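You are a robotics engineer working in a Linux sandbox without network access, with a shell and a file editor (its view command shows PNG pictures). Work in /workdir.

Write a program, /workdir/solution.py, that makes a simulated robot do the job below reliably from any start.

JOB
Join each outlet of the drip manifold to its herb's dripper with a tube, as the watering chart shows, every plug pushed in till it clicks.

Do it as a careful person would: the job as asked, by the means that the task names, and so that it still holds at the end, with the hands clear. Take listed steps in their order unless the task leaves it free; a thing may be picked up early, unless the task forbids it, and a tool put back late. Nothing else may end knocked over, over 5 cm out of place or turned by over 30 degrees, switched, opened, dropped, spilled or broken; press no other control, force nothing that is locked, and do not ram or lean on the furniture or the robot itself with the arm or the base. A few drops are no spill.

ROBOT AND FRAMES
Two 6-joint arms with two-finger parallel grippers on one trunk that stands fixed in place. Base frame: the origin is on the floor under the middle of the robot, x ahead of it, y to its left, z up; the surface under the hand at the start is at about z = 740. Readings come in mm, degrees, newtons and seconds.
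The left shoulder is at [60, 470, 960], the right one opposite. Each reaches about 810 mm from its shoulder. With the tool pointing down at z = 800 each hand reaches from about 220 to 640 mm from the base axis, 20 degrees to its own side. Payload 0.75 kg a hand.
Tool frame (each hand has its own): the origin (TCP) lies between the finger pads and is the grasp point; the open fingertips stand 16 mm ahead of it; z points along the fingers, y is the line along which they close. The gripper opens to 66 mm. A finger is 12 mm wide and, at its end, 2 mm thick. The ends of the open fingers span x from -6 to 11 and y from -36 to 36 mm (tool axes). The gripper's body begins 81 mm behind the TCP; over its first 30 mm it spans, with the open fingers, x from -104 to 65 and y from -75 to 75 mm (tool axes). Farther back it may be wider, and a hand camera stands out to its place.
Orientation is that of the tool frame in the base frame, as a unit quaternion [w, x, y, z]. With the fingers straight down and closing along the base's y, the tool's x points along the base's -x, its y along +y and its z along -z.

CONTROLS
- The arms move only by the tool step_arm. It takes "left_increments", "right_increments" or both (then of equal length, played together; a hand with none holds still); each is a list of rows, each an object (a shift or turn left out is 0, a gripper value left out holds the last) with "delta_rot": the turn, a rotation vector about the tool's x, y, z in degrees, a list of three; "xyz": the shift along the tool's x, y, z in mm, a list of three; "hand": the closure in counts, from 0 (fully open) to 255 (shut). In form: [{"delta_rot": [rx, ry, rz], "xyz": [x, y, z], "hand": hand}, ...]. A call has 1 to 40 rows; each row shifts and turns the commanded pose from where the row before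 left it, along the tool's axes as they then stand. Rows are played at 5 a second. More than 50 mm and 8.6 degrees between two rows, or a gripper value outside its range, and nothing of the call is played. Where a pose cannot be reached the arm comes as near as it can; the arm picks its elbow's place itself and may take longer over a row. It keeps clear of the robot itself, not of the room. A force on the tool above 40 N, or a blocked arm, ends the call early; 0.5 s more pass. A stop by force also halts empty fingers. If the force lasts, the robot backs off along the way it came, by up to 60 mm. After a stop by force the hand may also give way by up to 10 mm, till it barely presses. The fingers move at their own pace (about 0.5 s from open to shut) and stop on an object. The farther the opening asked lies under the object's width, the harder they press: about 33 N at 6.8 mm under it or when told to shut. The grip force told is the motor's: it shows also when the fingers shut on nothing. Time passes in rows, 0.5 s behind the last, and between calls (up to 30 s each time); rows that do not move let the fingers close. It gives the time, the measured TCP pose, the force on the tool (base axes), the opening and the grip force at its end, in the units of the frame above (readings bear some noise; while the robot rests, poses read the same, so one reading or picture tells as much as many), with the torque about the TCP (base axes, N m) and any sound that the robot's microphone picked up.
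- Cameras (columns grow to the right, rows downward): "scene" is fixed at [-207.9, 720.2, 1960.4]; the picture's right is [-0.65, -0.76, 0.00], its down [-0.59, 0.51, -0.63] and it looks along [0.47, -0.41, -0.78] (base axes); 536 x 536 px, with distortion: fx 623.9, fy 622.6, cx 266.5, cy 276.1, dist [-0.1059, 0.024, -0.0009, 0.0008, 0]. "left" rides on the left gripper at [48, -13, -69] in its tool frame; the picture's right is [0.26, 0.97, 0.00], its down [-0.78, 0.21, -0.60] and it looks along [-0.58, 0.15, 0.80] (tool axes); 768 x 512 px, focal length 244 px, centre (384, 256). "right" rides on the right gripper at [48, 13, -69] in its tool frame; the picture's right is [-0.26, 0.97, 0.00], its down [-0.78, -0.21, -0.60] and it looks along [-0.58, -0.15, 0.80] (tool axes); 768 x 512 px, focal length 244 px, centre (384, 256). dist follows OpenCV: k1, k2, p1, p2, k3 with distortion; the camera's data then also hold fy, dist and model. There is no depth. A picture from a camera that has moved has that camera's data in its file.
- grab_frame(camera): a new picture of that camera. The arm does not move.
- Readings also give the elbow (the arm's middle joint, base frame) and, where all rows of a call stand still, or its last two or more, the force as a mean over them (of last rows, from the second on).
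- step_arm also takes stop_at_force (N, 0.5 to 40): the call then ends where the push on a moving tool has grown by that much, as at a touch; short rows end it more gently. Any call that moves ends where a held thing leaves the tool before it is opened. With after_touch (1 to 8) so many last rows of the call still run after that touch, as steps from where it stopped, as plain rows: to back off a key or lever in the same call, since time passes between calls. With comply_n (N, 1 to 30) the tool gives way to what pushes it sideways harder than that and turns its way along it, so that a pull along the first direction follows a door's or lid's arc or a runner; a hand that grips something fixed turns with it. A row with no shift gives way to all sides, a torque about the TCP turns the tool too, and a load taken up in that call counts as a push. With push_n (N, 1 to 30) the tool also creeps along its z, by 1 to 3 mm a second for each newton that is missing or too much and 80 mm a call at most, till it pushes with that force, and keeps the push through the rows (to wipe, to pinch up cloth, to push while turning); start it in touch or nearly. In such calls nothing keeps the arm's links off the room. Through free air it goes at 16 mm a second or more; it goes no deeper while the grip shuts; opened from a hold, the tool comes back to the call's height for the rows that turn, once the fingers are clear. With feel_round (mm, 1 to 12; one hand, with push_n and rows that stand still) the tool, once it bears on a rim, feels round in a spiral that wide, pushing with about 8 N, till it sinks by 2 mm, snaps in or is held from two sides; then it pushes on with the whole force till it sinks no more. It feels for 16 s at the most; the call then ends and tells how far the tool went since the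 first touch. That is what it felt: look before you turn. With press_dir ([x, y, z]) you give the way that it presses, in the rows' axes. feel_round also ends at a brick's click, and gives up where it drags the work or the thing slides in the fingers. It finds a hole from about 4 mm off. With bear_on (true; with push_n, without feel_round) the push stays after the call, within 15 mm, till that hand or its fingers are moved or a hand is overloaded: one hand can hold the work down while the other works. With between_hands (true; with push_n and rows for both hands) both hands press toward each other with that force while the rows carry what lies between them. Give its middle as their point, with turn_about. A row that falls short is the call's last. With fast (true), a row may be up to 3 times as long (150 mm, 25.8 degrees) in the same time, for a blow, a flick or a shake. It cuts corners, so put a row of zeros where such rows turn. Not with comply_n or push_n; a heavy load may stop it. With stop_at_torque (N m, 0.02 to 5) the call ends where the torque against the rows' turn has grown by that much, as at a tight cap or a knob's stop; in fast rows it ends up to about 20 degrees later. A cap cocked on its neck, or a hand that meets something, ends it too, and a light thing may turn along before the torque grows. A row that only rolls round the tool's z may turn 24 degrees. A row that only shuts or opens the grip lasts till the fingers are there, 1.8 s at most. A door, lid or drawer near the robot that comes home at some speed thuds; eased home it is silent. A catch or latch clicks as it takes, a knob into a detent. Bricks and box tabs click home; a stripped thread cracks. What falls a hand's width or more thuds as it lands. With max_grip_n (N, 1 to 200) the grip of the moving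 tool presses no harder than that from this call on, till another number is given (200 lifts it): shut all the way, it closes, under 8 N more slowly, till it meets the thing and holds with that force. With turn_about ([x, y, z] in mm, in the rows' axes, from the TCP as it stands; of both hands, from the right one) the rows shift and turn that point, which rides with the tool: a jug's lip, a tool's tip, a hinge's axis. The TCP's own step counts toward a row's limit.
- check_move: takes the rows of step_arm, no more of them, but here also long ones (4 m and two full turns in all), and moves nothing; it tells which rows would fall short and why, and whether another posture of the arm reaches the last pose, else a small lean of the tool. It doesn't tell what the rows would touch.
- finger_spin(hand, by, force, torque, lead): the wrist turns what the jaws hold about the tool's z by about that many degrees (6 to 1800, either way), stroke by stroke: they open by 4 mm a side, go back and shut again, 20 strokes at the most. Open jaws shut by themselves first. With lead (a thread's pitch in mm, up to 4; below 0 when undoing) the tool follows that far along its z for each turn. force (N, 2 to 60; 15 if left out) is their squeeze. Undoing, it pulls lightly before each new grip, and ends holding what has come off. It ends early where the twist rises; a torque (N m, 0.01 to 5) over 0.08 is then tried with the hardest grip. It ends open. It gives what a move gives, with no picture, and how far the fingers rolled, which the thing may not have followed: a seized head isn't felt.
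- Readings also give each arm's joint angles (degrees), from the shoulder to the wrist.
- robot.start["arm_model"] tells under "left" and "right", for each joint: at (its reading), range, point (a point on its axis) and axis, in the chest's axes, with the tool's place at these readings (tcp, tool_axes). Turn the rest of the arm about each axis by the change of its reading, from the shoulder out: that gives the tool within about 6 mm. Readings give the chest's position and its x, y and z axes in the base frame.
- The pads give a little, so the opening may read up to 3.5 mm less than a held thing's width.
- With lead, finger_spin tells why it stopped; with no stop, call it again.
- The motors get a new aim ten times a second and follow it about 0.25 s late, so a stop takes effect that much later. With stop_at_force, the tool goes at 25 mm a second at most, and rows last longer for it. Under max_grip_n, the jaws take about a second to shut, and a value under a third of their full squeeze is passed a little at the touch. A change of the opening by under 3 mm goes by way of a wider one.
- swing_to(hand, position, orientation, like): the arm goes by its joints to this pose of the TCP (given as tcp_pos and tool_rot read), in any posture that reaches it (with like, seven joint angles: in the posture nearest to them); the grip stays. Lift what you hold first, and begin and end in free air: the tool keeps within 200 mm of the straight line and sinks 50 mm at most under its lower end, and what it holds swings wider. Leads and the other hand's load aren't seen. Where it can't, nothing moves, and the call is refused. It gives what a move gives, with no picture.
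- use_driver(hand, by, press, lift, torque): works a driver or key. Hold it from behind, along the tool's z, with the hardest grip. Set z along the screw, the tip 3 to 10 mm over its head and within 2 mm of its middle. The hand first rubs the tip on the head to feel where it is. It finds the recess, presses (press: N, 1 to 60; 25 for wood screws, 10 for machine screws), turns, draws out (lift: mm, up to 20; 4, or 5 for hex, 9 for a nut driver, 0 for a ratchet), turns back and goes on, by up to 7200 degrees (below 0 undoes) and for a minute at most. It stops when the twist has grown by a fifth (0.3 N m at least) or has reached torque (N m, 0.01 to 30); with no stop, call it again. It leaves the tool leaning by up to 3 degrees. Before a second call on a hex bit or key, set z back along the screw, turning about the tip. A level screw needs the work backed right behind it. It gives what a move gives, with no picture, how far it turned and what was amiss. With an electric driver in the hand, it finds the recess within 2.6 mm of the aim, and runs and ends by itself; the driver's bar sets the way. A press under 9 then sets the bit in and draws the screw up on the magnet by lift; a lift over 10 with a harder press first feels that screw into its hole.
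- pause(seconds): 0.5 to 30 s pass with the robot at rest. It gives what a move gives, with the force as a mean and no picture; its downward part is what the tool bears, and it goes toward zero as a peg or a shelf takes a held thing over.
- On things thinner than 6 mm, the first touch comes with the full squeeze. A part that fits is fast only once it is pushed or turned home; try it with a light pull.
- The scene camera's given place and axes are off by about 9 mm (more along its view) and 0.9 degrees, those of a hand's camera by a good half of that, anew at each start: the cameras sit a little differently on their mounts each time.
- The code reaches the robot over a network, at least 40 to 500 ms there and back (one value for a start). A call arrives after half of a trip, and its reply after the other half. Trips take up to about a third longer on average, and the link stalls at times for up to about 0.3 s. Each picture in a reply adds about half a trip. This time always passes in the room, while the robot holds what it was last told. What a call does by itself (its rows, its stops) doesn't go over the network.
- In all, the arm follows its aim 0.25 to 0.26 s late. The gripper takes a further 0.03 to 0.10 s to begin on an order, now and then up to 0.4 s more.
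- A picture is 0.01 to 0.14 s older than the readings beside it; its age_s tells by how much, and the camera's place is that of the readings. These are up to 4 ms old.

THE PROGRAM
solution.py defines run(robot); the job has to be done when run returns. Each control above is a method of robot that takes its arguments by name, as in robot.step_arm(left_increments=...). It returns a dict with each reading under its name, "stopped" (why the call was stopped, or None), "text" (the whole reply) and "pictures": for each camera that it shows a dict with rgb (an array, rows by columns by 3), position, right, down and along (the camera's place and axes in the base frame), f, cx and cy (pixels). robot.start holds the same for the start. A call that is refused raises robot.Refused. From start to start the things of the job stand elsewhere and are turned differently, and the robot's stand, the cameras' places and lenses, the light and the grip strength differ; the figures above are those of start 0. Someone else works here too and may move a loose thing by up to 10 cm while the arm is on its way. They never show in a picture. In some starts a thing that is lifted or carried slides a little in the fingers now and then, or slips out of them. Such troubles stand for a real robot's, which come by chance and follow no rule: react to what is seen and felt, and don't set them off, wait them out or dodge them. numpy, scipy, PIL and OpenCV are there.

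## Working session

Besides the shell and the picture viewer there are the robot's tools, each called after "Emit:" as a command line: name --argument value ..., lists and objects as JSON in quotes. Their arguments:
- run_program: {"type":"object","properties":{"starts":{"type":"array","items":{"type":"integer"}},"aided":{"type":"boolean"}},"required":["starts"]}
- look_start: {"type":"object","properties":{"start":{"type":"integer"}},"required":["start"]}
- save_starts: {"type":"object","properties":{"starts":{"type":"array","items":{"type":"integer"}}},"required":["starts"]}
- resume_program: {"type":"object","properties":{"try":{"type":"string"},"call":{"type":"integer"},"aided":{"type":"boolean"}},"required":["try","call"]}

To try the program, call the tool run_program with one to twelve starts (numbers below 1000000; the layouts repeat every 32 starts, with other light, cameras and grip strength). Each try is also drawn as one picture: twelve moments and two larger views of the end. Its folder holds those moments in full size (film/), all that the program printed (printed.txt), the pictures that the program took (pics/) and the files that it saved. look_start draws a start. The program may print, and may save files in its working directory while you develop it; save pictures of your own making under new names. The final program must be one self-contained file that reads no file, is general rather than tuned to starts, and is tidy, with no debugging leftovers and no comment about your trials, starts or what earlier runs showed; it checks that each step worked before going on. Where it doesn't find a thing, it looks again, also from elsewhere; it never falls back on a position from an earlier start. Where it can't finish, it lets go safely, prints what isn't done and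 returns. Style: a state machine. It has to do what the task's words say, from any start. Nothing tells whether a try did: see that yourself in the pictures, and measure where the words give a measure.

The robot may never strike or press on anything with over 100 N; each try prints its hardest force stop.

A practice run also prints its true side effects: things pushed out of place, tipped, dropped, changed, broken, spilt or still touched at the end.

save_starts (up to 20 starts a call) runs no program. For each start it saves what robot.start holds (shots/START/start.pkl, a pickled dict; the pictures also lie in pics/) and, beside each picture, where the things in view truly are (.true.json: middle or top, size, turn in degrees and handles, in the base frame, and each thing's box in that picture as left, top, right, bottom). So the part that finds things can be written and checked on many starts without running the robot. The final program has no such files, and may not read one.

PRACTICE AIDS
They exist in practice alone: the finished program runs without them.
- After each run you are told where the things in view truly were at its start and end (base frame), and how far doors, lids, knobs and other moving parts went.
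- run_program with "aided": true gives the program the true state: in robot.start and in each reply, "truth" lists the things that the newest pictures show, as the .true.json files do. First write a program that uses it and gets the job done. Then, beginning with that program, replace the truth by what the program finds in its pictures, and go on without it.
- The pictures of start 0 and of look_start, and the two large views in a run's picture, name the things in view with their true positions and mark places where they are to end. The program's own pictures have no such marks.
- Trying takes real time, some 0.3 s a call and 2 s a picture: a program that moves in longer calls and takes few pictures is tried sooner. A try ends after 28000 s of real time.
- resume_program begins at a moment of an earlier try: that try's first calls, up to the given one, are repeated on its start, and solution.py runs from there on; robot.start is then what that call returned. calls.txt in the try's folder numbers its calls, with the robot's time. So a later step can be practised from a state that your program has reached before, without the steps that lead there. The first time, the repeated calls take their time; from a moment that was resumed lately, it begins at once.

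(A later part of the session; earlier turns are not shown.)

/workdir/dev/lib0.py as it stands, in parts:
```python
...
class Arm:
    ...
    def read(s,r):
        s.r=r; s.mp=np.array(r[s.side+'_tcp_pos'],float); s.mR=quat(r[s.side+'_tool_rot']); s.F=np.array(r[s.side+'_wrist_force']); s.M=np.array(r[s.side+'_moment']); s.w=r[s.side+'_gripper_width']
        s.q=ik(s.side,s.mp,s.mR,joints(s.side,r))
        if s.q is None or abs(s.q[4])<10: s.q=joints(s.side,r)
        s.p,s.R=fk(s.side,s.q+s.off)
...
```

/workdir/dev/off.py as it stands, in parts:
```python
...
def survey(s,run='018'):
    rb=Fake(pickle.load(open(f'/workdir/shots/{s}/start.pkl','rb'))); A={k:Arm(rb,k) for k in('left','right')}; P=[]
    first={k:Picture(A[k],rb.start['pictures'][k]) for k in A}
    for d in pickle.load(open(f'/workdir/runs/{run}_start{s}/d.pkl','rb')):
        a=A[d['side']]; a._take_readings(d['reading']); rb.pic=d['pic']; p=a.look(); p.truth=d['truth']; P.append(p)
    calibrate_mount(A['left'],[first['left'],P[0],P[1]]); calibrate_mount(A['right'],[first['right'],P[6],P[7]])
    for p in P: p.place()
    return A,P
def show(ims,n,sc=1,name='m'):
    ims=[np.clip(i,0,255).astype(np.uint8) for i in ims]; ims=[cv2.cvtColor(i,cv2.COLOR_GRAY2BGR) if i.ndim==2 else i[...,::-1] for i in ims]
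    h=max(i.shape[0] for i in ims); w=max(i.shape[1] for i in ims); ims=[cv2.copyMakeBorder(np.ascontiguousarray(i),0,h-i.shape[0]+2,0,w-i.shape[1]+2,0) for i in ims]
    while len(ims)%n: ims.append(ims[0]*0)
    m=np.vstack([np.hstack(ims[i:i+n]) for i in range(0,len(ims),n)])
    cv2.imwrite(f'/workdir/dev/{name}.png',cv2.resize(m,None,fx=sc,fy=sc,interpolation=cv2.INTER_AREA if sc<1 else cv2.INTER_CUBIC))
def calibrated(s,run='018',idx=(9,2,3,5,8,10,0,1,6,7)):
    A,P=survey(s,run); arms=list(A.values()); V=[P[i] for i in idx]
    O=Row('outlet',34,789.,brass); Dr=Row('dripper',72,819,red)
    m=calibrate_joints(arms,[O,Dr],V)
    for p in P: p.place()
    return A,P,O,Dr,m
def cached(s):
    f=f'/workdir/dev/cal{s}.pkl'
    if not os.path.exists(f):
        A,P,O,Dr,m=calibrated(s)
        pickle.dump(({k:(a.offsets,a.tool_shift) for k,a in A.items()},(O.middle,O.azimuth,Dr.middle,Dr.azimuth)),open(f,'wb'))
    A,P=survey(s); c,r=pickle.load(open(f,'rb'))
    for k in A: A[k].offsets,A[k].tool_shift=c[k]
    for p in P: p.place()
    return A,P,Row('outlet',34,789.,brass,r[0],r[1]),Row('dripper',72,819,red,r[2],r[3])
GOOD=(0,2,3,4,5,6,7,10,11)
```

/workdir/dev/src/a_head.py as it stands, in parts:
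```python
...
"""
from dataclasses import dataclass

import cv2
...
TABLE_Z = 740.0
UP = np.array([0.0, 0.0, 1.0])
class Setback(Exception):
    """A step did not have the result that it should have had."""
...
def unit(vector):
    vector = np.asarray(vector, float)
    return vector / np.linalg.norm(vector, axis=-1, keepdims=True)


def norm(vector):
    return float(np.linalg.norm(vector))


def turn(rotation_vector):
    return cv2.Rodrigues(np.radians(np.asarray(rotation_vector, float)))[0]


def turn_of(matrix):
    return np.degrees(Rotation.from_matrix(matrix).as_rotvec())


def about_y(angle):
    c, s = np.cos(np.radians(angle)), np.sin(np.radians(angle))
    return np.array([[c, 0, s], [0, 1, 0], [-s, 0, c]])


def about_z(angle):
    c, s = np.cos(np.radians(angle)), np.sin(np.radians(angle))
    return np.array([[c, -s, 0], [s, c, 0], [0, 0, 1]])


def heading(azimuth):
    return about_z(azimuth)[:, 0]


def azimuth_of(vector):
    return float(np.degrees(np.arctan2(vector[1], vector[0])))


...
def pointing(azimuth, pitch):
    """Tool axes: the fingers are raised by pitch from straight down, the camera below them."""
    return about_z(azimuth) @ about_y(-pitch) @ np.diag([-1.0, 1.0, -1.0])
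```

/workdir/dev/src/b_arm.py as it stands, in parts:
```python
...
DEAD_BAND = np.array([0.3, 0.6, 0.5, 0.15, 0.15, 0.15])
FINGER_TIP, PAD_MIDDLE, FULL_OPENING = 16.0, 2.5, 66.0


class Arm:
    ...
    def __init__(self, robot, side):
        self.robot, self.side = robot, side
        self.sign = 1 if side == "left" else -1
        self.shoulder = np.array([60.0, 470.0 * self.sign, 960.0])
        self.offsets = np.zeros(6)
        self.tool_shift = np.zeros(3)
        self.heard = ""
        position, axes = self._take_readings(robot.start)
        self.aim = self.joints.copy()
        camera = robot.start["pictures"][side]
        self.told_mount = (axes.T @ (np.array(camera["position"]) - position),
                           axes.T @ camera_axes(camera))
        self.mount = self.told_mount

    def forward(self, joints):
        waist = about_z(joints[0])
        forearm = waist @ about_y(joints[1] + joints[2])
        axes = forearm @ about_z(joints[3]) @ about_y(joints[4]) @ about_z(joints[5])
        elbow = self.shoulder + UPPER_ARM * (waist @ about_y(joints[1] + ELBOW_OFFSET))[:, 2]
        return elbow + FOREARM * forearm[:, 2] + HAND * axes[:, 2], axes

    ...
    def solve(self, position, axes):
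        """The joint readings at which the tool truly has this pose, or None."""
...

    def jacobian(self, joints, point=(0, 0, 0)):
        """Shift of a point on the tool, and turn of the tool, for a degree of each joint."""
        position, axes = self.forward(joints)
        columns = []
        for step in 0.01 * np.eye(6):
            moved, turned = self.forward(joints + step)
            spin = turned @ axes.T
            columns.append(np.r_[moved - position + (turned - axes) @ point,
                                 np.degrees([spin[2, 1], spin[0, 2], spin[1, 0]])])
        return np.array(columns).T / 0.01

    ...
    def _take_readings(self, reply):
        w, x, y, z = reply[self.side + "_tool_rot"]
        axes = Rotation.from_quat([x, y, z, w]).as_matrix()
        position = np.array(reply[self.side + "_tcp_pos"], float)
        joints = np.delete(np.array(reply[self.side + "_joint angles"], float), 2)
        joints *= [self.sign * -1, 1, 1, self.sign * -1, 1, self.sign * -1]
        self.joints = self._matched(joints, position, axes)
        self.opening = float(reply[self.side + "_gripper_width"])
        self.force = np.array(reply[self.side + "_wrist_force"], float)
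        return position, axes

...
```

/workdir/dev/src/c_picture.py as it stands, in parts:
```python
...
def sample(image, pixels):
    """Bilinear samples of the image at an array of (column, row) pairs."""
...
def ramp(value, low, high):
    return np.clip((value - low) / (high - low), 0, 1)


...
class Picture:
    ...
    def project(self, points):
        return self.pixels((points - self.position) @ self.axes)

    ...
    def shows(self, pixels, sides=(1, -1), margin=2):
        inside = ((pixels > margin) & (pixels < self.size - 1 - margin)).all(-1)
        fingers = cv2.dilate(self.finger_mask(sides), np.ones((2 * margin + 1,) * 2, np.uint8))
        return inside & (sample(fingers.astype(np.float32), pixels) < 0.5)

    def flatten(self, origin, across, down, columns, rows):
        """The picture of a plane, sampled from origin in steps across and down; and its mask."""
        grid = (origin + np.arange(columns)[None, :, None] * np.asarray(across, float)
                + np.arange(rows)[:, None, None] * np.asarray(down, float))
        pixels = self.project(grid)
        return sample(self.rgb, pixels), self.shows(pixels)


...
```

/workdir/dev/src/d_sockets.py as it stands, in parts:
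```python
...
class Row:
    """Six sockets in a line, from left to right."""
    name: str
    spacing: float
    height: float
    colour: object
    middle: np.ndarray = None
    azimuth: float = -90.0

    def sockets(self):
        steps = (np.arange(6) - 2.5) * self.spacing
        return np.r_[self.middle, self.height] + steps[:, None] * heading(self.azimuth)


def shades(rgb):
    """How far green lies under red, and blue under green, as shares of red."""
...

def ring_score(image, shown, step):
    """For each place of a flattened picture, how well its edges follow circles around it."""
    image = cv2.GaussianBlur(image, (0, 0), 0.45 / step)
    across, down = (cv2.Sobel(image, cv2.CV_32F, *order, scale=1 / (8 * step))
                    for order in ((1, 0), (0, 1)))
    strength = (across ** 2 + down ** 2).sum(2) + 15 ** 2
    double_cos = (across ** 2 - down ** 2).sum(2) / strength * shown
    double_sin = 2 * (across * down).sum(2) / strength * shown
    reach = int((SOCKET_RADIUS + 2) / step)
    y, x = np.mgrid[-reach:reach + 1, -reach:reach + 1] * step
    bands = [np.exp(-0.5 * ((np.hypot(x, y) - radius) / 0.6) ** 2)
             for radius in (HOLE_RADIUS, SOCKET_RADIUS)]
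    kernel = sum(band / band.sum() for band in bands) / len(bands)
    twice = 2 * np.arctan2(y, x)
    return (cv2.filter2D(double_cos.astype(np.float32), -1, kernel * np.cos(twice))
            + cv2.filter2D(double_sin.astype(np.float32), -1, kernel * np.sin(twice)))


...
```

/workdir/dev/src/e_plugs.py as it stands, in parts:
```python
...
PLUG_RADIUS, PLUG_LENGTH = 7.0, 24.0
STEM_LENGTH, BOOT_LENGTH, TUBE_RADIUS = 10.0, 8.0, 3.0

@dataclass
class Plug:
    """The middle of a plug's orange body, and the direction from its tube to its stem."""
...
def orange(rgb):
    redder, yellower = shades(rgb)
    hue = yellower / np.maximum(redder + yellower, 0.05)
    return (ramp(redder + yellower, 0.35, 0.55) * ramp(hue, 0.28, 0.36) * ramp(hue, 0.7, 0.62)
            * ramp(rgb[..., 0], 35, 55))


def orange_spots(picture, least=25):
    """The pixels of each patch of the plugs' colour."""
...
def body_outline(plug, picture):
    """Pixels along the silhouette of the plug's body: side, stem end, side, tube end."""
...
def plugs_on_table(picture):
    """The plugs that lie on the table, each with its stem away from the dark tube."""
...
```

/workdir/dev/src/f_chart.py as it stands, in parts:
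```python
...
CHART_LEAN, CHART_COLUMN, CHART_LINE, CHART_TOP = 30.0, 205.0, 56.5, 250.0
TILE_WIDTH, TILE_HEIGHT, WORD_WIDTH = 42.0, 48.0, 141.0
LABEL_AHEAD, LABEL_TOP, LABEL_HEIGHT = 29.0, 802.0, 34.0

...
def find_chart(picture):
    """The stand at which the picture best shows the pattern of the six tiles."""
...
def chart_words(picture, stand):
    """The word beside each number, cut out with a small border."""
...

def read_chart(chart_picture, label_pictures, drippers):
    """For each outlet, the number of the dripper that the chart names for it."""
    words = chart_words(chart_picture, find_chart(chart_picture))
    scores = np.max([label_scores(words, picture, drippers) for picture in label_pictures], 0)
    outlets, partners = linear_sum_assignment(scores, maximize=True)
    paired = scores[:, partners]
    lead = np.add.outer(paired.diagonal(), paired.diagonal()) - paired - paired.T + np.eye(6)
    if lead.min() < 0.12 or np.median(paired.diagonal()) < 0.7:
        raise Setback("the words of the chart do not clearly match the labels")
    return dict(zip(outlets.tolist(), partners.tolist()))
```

View /workdir/dev/m.png

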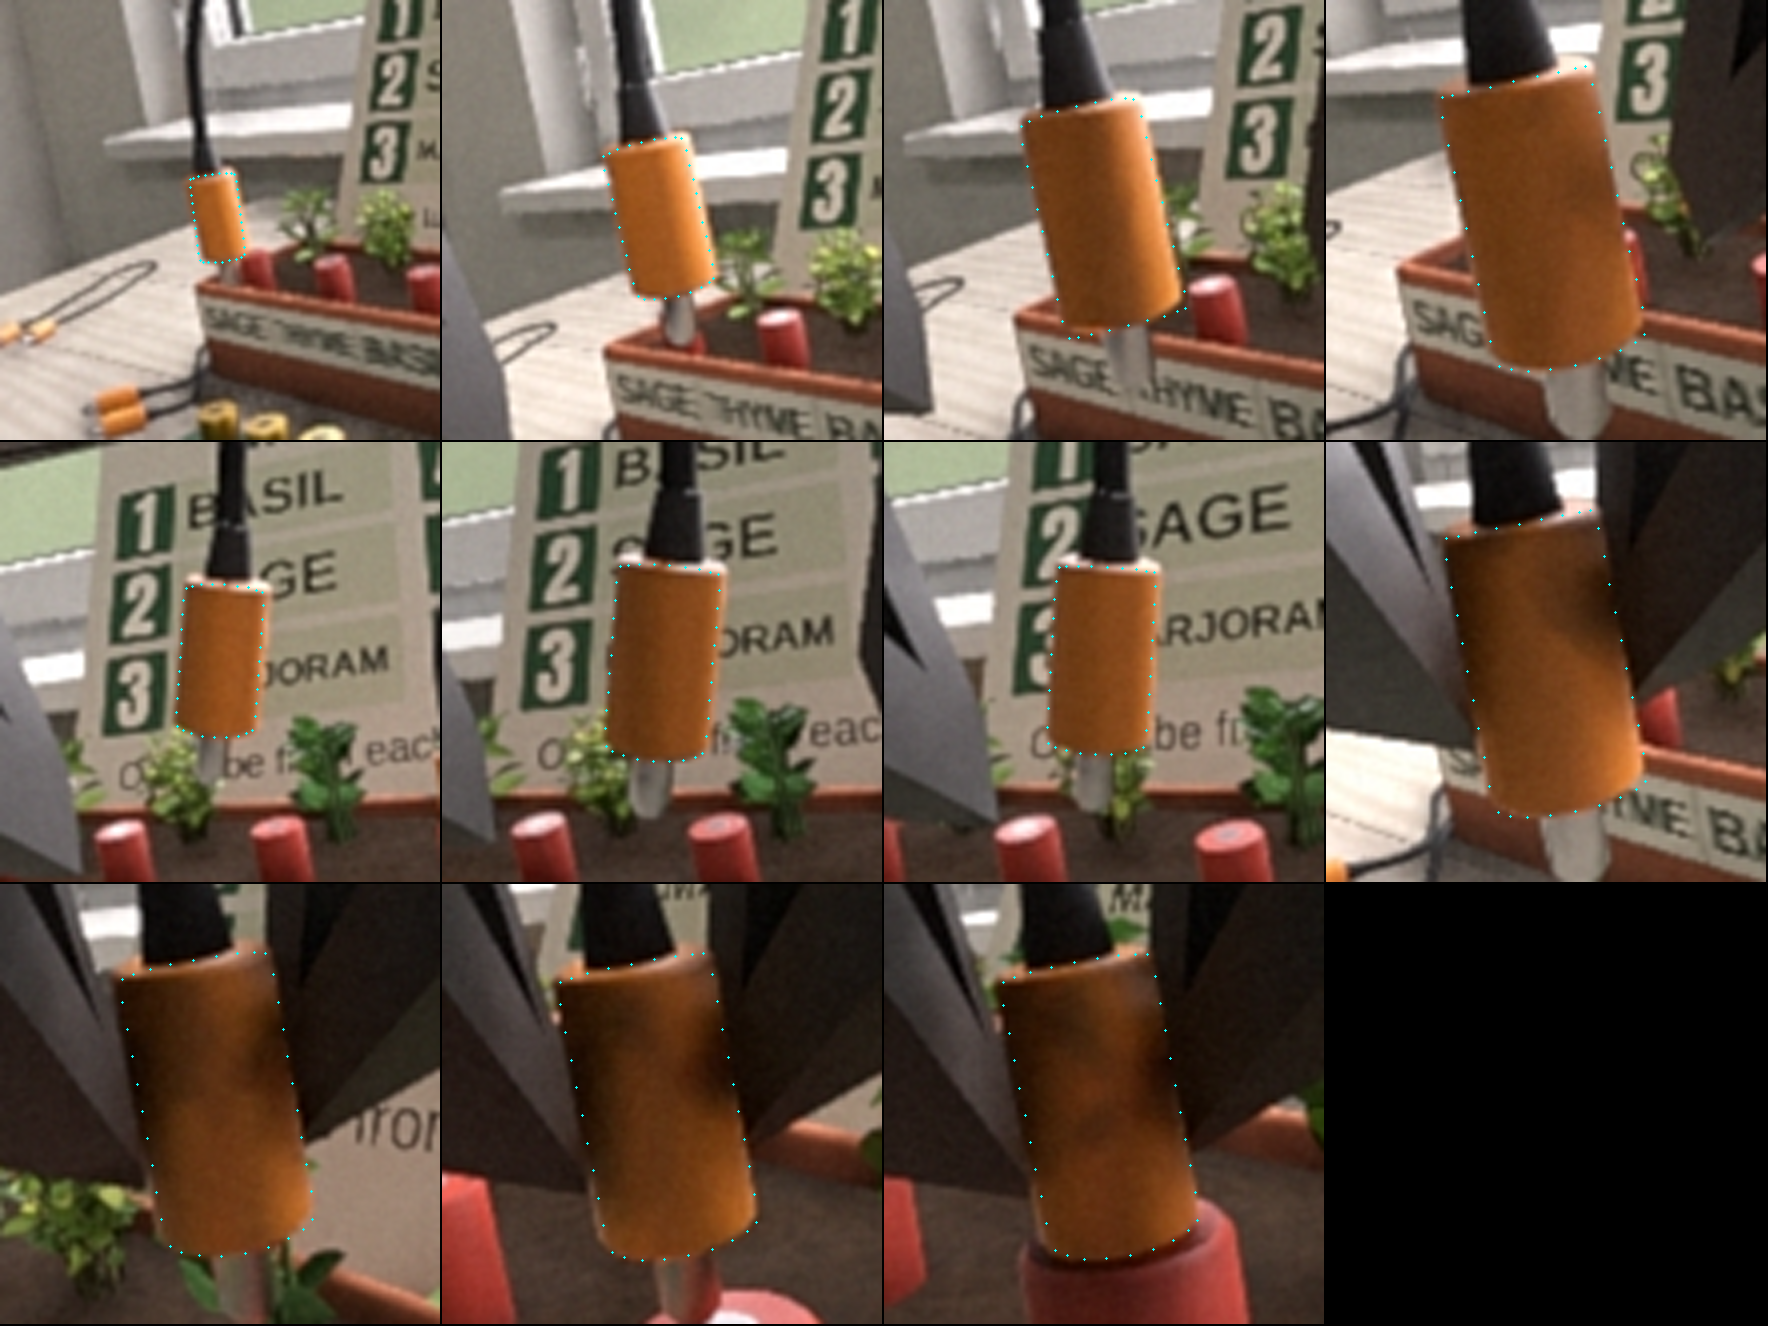

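```bash
cd /workdir; python - <<'E'
import re
p='dev/src/b_arm.py'; s=open(p).read()
s=s.replace('''FINGER_TIP, PAD_MIDDLE, FULL_OPENING = 16.0, 2.5, 66.0
''','''FINGER_TIP, PAD_MIDDLE, FULL_OPENING = 16.0, 2.5, 66.0
LEAST_WRIST_BEND = 12.0
''')
s=s.replace('''        self.heard = ""
        position, axes''','''        self.shut = False
        position, axes''')
s=s.replace('''    def jacobian(self, joints, point=(0, 0, 0)):
        """Shift of a point on the tool, and turn of the tool, for a degree of each joint."""
''','''    def reaches(self, position, axes):
        joints = self.solve(position, axes)
        return joints is not None and abs(joints[4]) > LEAST_WRIST_BEND

    def jacobian(self, joints):
        """Shift and turn of the tool for a degree of each joint."""
''').replace("moved - position + (turned - axes) @ point,","moved - position,")
s=s.replace('''        self.force = np.array(reply[self.side + "_wrist_force"], float)
''','').replace("_take_readings","take_readings")
s=s.rstrip('\n')+'''

    def rows_between(self, start, goal, count):
        poses = [self.forward(joints) for joints in np.linspace(start, goal, count + 1)]
        return [{"xyz": (axes.T @ (next_position - position)).tolist(),
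                 "delta_rot": turn_of(axes.T @ next_axes).tolist()}
                for (position, axes), (next_position, next_axes) in zip(poses, poses[1:])]

    def rows_needed(self, start, goal, step):
        pieces = 8
        sizes = [max(norm(row["xyz"]) / step, norm(row["delta_rot"]) / 6.5)
                 for row in self.rows_between(start, goal, pieces)]
        return int(max(pieces * max(sizes), np.abs(goal - start).max() / 8)) + 1

    def review_aim(self, before):
        """Draws the aim toward where it must lie for friction to leave the joints as they are."""
        moved = self.joints - before
        likely = np.where(np.abs(moved) > 0.3, self.joints + DEAD_BAND * np.sign(moved),
                          np.clip(self.aim, self.joints - DEAD_BAND, self.joints + DEAD_BAND))
        self.aim = self.aim + 0.6 * (likely - self.aim)

    def move(self, *poses, **options):
        return travel(*({self: pose} for pose in poses), **options)

    def settle(self, position, axes, tolerance, step=15):
        """Moves to a pose and makes up for what friction leaves over."""
        for _ in range(4):
            self.move((position, axes), step=step)
            miss = self.position - position
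            if norm(miss * [1, 1, 0.6]) < tolerance:
                break

    def open_to(self, opening):
        self.shut = opening == 0
        play({self: [{"hand": round(255 * (1 - opening / FULL_OPENING))}]})

    @property
    def holds(self):
        return self.shut and self.opening > 1.2


def play(rows, **options):
    """Plays rows on one or both arms; a stop leaves the aims where the arms are."""
    robot = next(iter(rows)).robot
    for first in range(0, max(map(len, rows.values())), 40):
        reply = robot.step_arm(**{arm.side + "_increments": own[first:first + 40]
                                  for arm, own in rows.items()}, **options)
        for arm in rows:
            arm.take_readings(reply)
            if reply["stopped"]:
                arm.aim = arm.joints.copy()
        if reply["stopped"]:
            break
    return reply


def travel(*legs, step=40, **options):
    """Moves through the legs, each of which gives a tool pose for the arms that move in it."""
    arms = {arm for leg in legs for arm in leg}
    aims = {arm: arm.aim for arm in arms}
    goals = {arm: arm.joints for arm in arms}
    rows, before = {arm: [] for arm in arms}, {}
    for leg in legs:
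        starts = dict(aims)
        for arm, pose in leg.items():
            before[arm], goals[arm] = goals[arm], arm.solve(*pose)
            if goals[arm] is None:
                raise Setback(f"the {arm.side} arm cannot reach {np.round(pose[0])}")
            way = goals[arm] - before[arm]
            aims[arm] = np.where(np.abs(way) > 0.1, goals[arm] + DEAD_BAND * np.sign(way), aims[arm])
        count = max(arm.rows_needed(starts[arm], aims[arm], step) for arm in leg)
        for arm in arms:
            rows[arm] += arm.rows_between(starts[arm], aims[arm], count)
    for arm in arms:
        arm.aim = aims[arm]
    reply = play(rows, **options)
    if reply["stopped"] and "stop_at_force" not in options:
        raise Setback(f"a move was stopped: {reply['stopped']}")
    if not reply["stopped"]:
        for arm in arms:
            arm.review_aim(before[arm])
    return reply


'''
open(p,'w').write(s)
p='dev/off.py'; s=open(p).read().replace('_take_readings','take_readings')
s=s.replace("O=Row('outlet',34,789.,brass); Dr=Row('dripper',72,819,red)","O=outlet_row(); Dr=dripper_row()")
s=s.replace("return A,P,Row('outlet',34,789.,brass,r[0],r[1]),Row('dripper',72,819,red,r[2],r[3])","O=outlet_row(); Dr=dripper_row(); O.middle,O.azimuth,Dr.middle,Dr.azimuth=r\n    return A,P,O,Dr")
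open(p,'w').write(s)
p='dev/src/a_head.py'; s=open(p).read().replace("import dataclass\n","import dataclass, field\n"); open(p,'w').write(s)
p='dev/src/d_sockets.py'; s=open(p).read()
s=s.replace('''    """Six sockets in a line, from left to right."""
    name: str
    spacing: float
    height: float
    colour: object
    middle: np.ndarray = None
    azimuth: float = -90.0
''','''    """Six sockets in a line, from left to right.

    bulk lists the boxes that make up what bears them: how far each goes ahead of the line and
    behind it, half its length, and its top. taken holds the numbers of the plugged sockets.
    """
    name: str
    spacing: float
    height: float
    colour: object
    bulk: tuple
    middle: np.ndarray = None
    azimuth: float = -90.0
    taken: set = field(default_factory=set)
''').replace("@dataclass\nclass Row","@dataclass(eq=False)\nclass Row")
s=s.replace('''def ring_score(''','''def outlet_row():
    return Row("outlet", 34.0, 789.0, brass, ((48, 28, 137, 775), (9, 9, 95, 820)))


def dripper_row():
    return Row("dripper", 72.0, 819.0, red, ((22, 80, 227, 803), (9, 9, 190, 850), (-20, 75, 210, 880)))


def ring_score(''')
open(p,'w').write(s)
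p='dev/src/e_plugs.py'; s=open(p).read().replace("ramp(rgb[..., 0], 35, 55)","ramp(rgb[..., 0], 22, 38)"); open(p,'w').write(s)
p='dev/src/f_chart.py'; s=open(p).read().replace("29.0, 802.0, 34.0","23.0, 800.0, 34.0")
s=s.replace('''def read_chart(chart_picture, label_pictures, drippers):
    """For each outlet, the number of the dripper that the chart names for it."""
    words = chart_words(chart_picture, find_chart(chart_picture))
''','''def match_labels(words, label_pictures, drippers):
    """For each outlet, the number of the dripper whose label has its word."""
''')
open(p,'w').write(s)
E
cat > dev/src/g_tubes.py <<'E'
# ---------------------------------------------------------------------------- picking up tubes

TRACE_STEP, TRACE_START, TRACE_END = 4.0, 20.0, 124.0


@dataclass
class Pick:
    """A way to grip a tube: tail is the length of tube left between the fingers and the plug."""
    plug: Plug
    point: np.ndarray
    axes: np.ndarray
    opening: float
    tail: float
    cost: float

    def pose(self, gap):
        """The tool pose at which the fingertips are this far short of the tube's middle."""
        return self.point - self.axes @ [PAD_MIDDLE, 0, FINGER_TIP + gap], self.axes


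class Obstacles:
    """The boxes that a hand has to keep clear of."""

    def __init__(self, rows, chart_stand):
        self.boxes = []
        for row in rows:
            axes = about_z(row.azimuth + 90)
            for ahead, behind, half_length, top in row.bulk:
                self.boxes.append((np.r_[row.middle, 0], axes, [-ahead, -half_length, TABLE_Z],
                                   [behind, half_length, top]))
        self.boxes.append((np.r_[chart_stand[:2], TABLE_Z], about_z(chart_stand[2]) @ about_y(CHART_LEAN),
                           [0, -405, 0], [120, 20, 310]))

    def clearance(self, points):
        gaps = []
        for origin, axes, low, high in self.boxes:
            own = (points - origin) @ axes
            gaps.append(np.linalg.norm(own - np.clip(own, low, high), axis=1).min())
        return min(gaps)


def hand_points(opening):
    """Tool-frame points on the outside of the fingers, the gripper's body and the camera."""
    fingers = [[PAD_MIDDLE + edge * (5 + 0.25 * (FINGER_TIP - z)), side * (opening / 2 + thickness), z]
               for z, thickness in ((16, 2), (0, 7), (-20, 20), (-30, 30), (-40, 38), (-60, 45), (-81, 45))
               for edge in (-1, 0, 1) for side in (-1, 1)]
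    body = [[x, y, z] for x in (-111, -55, 0, 65) for y in (-55, 0, 55) for z in (-90, -135)]
    camera = [[x, y, z] for x, z in ((35, -55), (68, -52), (78, -85)) for y in (-37, 0, 37)]
    return np.array(fingers + body + camera, float)


def trace_tube(picture, plug, normal):
    """Follows the tube from the plug, in the plane through it that has this normal.

    Gives points on the tube at even steps, its direction there, and the free room beside it.
    """
    frame = np.array([-plug.axis, unit(np.cross(normal, -plug.axis))])
    centre = np.array([20, 120])
    origin = plug.middle - (PLUG_RADIUS - TUBE_RADIUS) * normal - centre @ frame
    image, shown = picture.flatten(origin, *frame, int(TRACE_END) + 45, 2 * centre[1])
    grey = cv2.GaussianBlur(image.mean(2), (0, 0), 1)
    dark = 1 - grey / (cv2.morphologyEx(grey, cv2.MORPH_CLOSE, np.ones((21, 21))) + 1)
    ridge = np.where(shown, cv2.GaussianBlur(ramp(dark, 0.15, 0.75), (0, 0), 1.3), 0.2).astype(np.float32)
    stuff = np.maximum(ramp(dark, 0.35, 0.55), orange(image)) * shown.astype(np.float32)

    paths = (centre + np.c_[np.full(7, TRACE_START), np.arange(-3, 4)])[:, None]
    courses, scores = np.zeros(7), -0.02 * np.arange(-3, 4) ** 2
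    bends = np.radians(np.arange(-12, 13, 3))
    for _ in range(int((TRACE_END - TRACE_START) / TRACE_STEP)):
        courses = (courses[:, None] + bends).ravel()
        paths = np.repeat(paths, len(bends), 0)
        ends = paths[:, -1] + TRACE_STEP * np.c_[np.cos(courses), np.sin(courses)]
        scores = (scores[:, None] - 5 * bends ** 2).ravel() + sample(ridge, ends)
        order = np.argsort(-scores)
        cells = np.round(np.c_[ends, 15 * courses])[order]
        kept = order[np.sort(np.unique(cells, axis=0, return_index=True)[1])[:120]]
        paths, courses, scores = np.concatenate([paths, ends[:, None]], 1)[kept], courses[kept], scores[kept]
    path = paths[0]
    tangents = unit(np.gradient(cv2.blur(path, (1, 5), borderType=cv2.BORDER_REPLICATE), axis=0))
    offsets = np.arange(6.0, 24.0)
    beside = path[:, None, None] + (np.array([offsets, -offsets])[..., None]
                                    * (tangents[:, ::-1] * [1, -1])[:, None, None])
    crowded = (sample(stuff, beside) > 0.5).any(1)
    room = np.where(crowded.any(1), offsets[crowded.argmax(1)], offsets[-1])
    room[sample(ridge, path) < 0.4] = 0
    room = cv2.erode(room[:, None], np.ones((5, 1)))[:, 0]
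    return origin + path @ frame, tangents @ frame, room


def plan_pick(arm, picture, plug, obstacles):
    """The best way for this arm to grip the tube a little behind the plug, or None."""
    points, tangents, room = trace_tube(picture, plug, UP)
    tails = TRACE_START + TRACE_STEP * np.arange(len(points))
    options = [(abs(tails[i] - 56) / 25 + abs(pitch) / 25 + abs(roll) / 8 + max(17 - room[i], 0) / 3,
                i, pitch, roll)
               for i in np.flatnonzero((tails >= 44) & (tails <= TRACE_END - 10) & (room >= 8))
               for pitch in (0, 12, 24, 36, -15) for roll in (0, -10, 10, -20, 20)]
    for cost, i, pitch, roll in sorted(options):
        opening = np.clip(room[i] + 4, 13, 24 - 0.45 * abs(roll))
        axes = about_z(azimuth_of(tangents[i])) @ turn([roll, 0, 0]) @ pointing(0, pitch)
        pick = Pick(plug, points[i], axes, opening, tails[i], cost)
        position = pick.pose(-TUBE_RADIUS)[0]
        if (arm.reaches(position, axes) and arm.reaches(*pick.pose(90))
                and obstacles.clearance(position + hand_points(opening) @ axes.T) > 6):
            return pick
    return None


E
cat > dev/e.py <<'E'
exec(open('/workdir/dev/off.py').read())
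ims=[]
for s in GOOD:
    A,P,O,Dr=cached(s); ob=Obstacles([O,Dr],find_chart(P[4]))
    for ii,y0 in (((0,1),640),((7,6),0)):
        org=np.array([720,y0,743.]); acc=0; n=0
        for i in ii:
            im,sh=P[i].flatten(org,[0,-1,0],[-1,0,0],440,440); acc=np.where((sh&(n==0))[...,None],im,acc); n=n+sh
        im=np.ascontiguousarray(acc,np.float32); px=lambda p:(int(y0-p[1]),int(720-p[0]))
        t=time.time()
        for i,col in zip(ii,((255,0,0),(0,0,255))):
            for pl in plugs_on_table(P[i]):
                pts,tg,room=trace_tube(P[i],pl,UP)
                for q,r in zip(pts,room): cv2.circle(im,px(q),1,(0,255,0) if r>=8 else col,-1)
                k=plan_pick(P[i].arm,P[i],pl,ob)
                if k:
                    y=k.axes[:,1]*k.opening/2; cv2.line(im,px(k.point-y),px(k.point+y),col,2); cv2.putText(im,'%.1f'%k.cost,px(k.point+[0,-14,0]+(i==ii[1])*np.array([-12,0,0])),0,0.4,col,1)
                else: cv2.circle(im,px(pl.middle),12,col,1)
        ims.append(im)
print(time.time()-t)
show(ims,5,0.9)
E
python dev/e.py
```

```text
0.5549318790435791
```

View /workdir/dev/m.png

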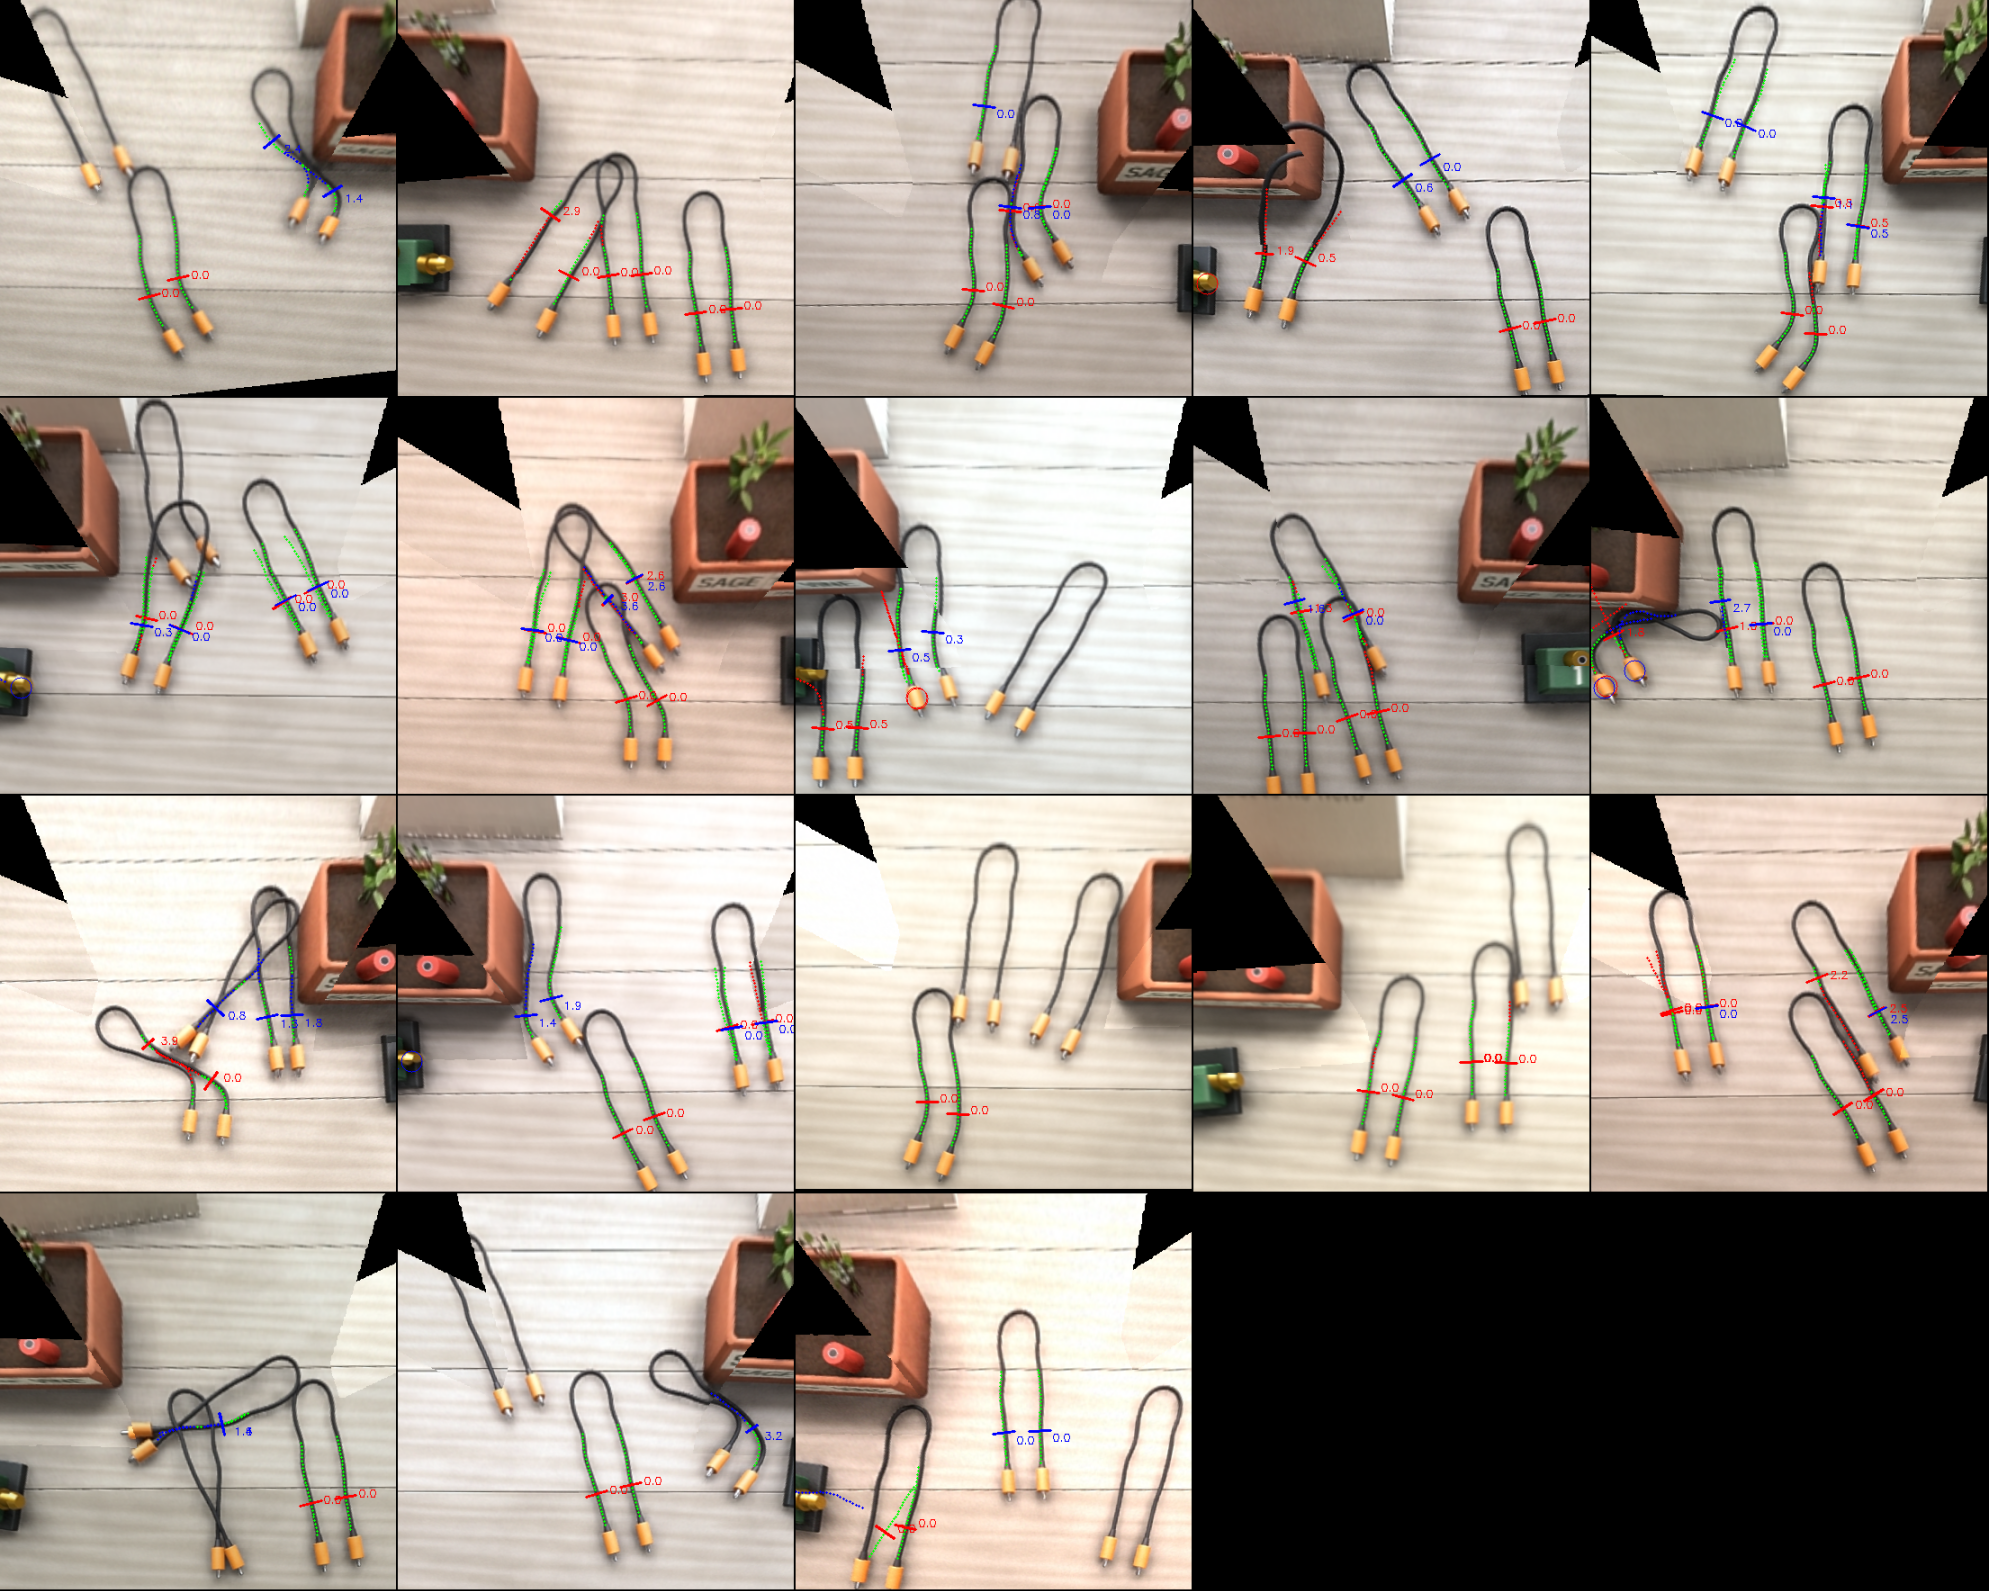

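```bash
cd /workdir; cat > dev/e.py <<'E'
exec(open('/workdir/dev/off.py').read())
def draw(p,plug,sc=5,h=24):
    o=body_outline(plug,p); c=np.round(o.mean(0)).astype(int); c=np.clip(c,h,p.size-h)
    im=cv2.resize(p.rgb[c[1]-h:c[1]+h,c[0]-h:c[0]+h],None,fx=sc,fy=sc,interpolation=cv2.INTER_CUBIC)
    for q in (o-c+h+.5)*sc-.5: cv2.circle(im,tuple(np.round(q).astype(int).tolist()),1,(0,255,255),-1)
    return im[::-1,::-1]
ims=[]; tot=0
for s in GOOD:
    A,P,O,Dr=cached(s)
    for i in (0,1,6,7):
        p=P[i]; found=plugs_on_table(p)
        for t in p.truth:
            c=np.array(t['centre'],float)
            if t['name']!='tube plug' or norm(c-p.position)>460 or not p.shows(p.project(c[None]),margin=14)[0]: continue
            tot+=1
            if not any(norm(f.middle-c)<16 for f in found):
                px=p.project(c); sp=[q for q in orange_spots(p,5) if norm(q.mean(0)-px)<22]
                col=[p.rgb[q[:,1],q[:,0]].mean(0) for q in sp]
                print(s,i,c,'d %.0f'%norm(c-p.position),[len(q) for q in sp],col,sample(p.rgb,px[None]))
                ims.append(draw(p,Plug(c,-heading(t['yaw']+90))))
print(tot,len(ims))
show(ims[:32],8,1)
E
python dev/e.py
```

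```text
0 1 [512. 543. 747.] d 332 [79] [array([239.19, 172.51,  92.48], dtype=float32)] [[184.78 171.17 161.98]]
0 1 [528. 509. 747.] d 322 [98] [array([232.74, 165.53,  91.76], dtype=float32)] [[167.5 156.5 147. ]]
2 0 [550. 439. 747.] d 392 [12] [array([206.67, 145.  ,  90.92], dtype=float32)] [[234.67 200.83 148.83]]
2 0 [543. 402. 747.] d 389 [9, 12] [array([202.11, 145.  ,  93.89], dtype=float32), array([206.67, 145.  ,  90.92], dtype=float32)] [[233.29 204.33 153.11]]
2 1 [543. 402. 747.] d 313 [93, 43] [array([211.05, 149.6 ,  88.04], dtype=float32), array([227.44, 167.91, 102.07], dtype=float32)] [[247.71 213.25 152.71]]
2 7 [ 478. -262.  747.] d 344 [88] [array([204.19, 134.86,  73.22], dtype=float32)] [[254.86 203.67 147.97]]
2 7 [ 497. -294.  747.] d 352 [78] [array([200.15, 131.23,  72.05], dtype=float32)] [[254.73 203.45 143.97]]
3 0 [522. 488. 747.] d 376 [49, 54] [array([213.1 , 147.37,  81.47], dtype=float32), array([212.28, 145.46,  80.35], dtype=float32)] [[253.22 188.91 112.03]]
3 6 [ 522. -201.  747.] d 319 [111] [array([209.31, 141.11,  75.11], dtype=float32)] [[248.09 188.97 115.79]]
3 6 [ 546. -231.  747.] d 321 [47, 38] [array([177.21, 116.94,  63.23], dtype=float32), array([194.13, 127.87,  72.89], dtype=float32)] [[223.29 166.73 109.91]]
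3 7 [ 522. -201.  747.] d 388 [58, 12] [array([188.02, 124.07,  69.6 ], dtype=float32), array([178.58, 115.17,  68.67], dtype=float32)] [[232.71 168.83 104.49]]
3 7 [ 546. -231.  747.] d 397 [29, 12] [array([145.72,  96.28,  58.03], dtype=float32), array([178.58, 115.17,  68.67], dtype=float32)] [[209.38 146.59  96.27]]
4 6 [ 391. -218.  747.] d 312 [248] [array([233.83, 168.01,  91.35], dtype=float32)] [[253.95 225.59 147.1 ]]
6 0 [432. 331. 747.] d 340 [101, 83] [array([226.03, 154.03,  84.06], dtype=float32), array([231.72, 163.33,  90.27], dtype=float32)] [[255.   229.97 164.17]]
6 0 [458. 432. 747.] d 338 [37, 122] [array([212.51, 146.62,  83.24], dtype=float32), array([205.8 , 124.1 ,  61.84], dtype=float32)] [[255.   251.88 206.72]]
6 0 [447. 416. 748.] d 332 [37, 122] [array([212.51, 146.62,  83.24], dtype=float32), array([205.8 , 124.1 ,  61.84], dtype=float32)] [[255.   248.1  193.98]]
6 7 [ 435. -166.  747.] d 341 [74] [array([228.46, 156.81,  88.05], dtype=float32)] [[255.   239.34 183.83]]
6 7 [ 456. -198.  747.] d 339 [72] [array([222.08, 149.  ,  84.08], dtype=float32)] [[255.   237.93 181.37]]
7 0 [456. 375. 747.] d 338 [58] [array([224.47, 156.91,  88.1 ], dtype=float32)] [[251.81 232.72 178.44]]
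7 0 [439. 341. 747.] d 338 [67] [array([227.84, 162.76,  92.37], dtype=float32)] [[255.   234.48 176.3 ]]
7 0 [475. 462. 747.] d 346 [] [] [[255.   224.34 154.21]]
7 0 [470. 425. 747.] d 341 [] [] [[250.52 199.45 128.22]]
7 1 [456. 375. 747.] d 288 [78] [array([243.67, 175.73,  90.56], dtype=float32)] [[255.   252.19 165.42]]
7 1 [439. 341. 747.] d 294 [90] [array([244.01, 177.91,  92.7 ], dtype=float32)] [[255.   247.95 162.82]]
7 1 [475. 462. 747.] d 294 [] [] [[255. 246. 148.]]
7 1 [470. 425. 747.] d 288 [] [] [[254.86 232.23 131.73]]
10 1 [420. 332. 747.] d 310 [310] [array([212.96, 137.96,  62.32], dtype=float32)] [[255.   208.19 110.71]]
10 1 [426. 535. 747.] d 320 [148, 140] [array([247.35, 179.09,  89.58], dtype=float32), array([244.95, 177.66,  93.1 ], dtype=float32)] [[255.   203.21 109.42]]
10 7 [ 311. -246.  748.] d 320 [805] [array([208.88, 142.65,  69.59], dtype=float32)] [[226.12 147.28  57.71]]
10 7 [ 312. -263.  747.] d 320 [805] [array([208.88, 142.65,  69.59], dtype=float32)] [[236.69 169.16  84.04]]
11 0 [399. 256. 747.] d 369 [76] [array([224.45, 158.84,  89.3 ], dtype=float32)] [[255.   232.25 181.25]]
11 0 [502. 486. 747.] d 374 [29] [array([222.41, 154.9 ,  88.79], dtype=float32)] [[255.   241.25 191.69]]
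11 1 [422. 286. 747.] d 324 [161, 79] [array([227.61, 165.29,  93.42], dtype=float32), array([231.82, 177.46, 106.66], dtype=float32)] [[239.74 207.21 144.  ]]
11 1 [488. 521. 747.] d 320 [97] [array([223.65, 160.92,  91.59], dtype=float32)] [[246.46 228.26 171.8 ]]
11 1 [502. 486. 747.] d 312 [83] [array([224.39, 160.7 ,  91.71], dtype=float32)] [[246.97 225.69 170.34]]
11 7 [ 396. -238.  747.] d 329 [57, 27] [array([239.02, 176.28,  98.75], dtype=float32), array([221.96, 161.78,  92.74], dtype=float32)] [[253.73 216.6  133.05]]
11 7 [ 398. -276.  747.] d 326 [12, 23] [array([202.08, 141.67,  82.17], dtype=float32), array([219.17, 159.65,  93.  ], dtype=float32)] [[255.   225.33 143.02]]
11 7 [ 324. -348.  747.] d 320 [117, 32, 15] [array([244.74, 177.13,  94.53], dtype=float32), array([230.25, 170.97,  98.81], dtype=float32), array([247.  , 190.47, 107.73], dtype=float32)] [[255.   213.66 122.71]]
11 7 [ 314. -385.  747.] d 329 [117, 107] [array([247.05, 180.31,  96.68], dtype=float32), array([236.63, 176.99,  99.83], dtype=float32)] [[252.6  206.97 113.66]]
133 39
```

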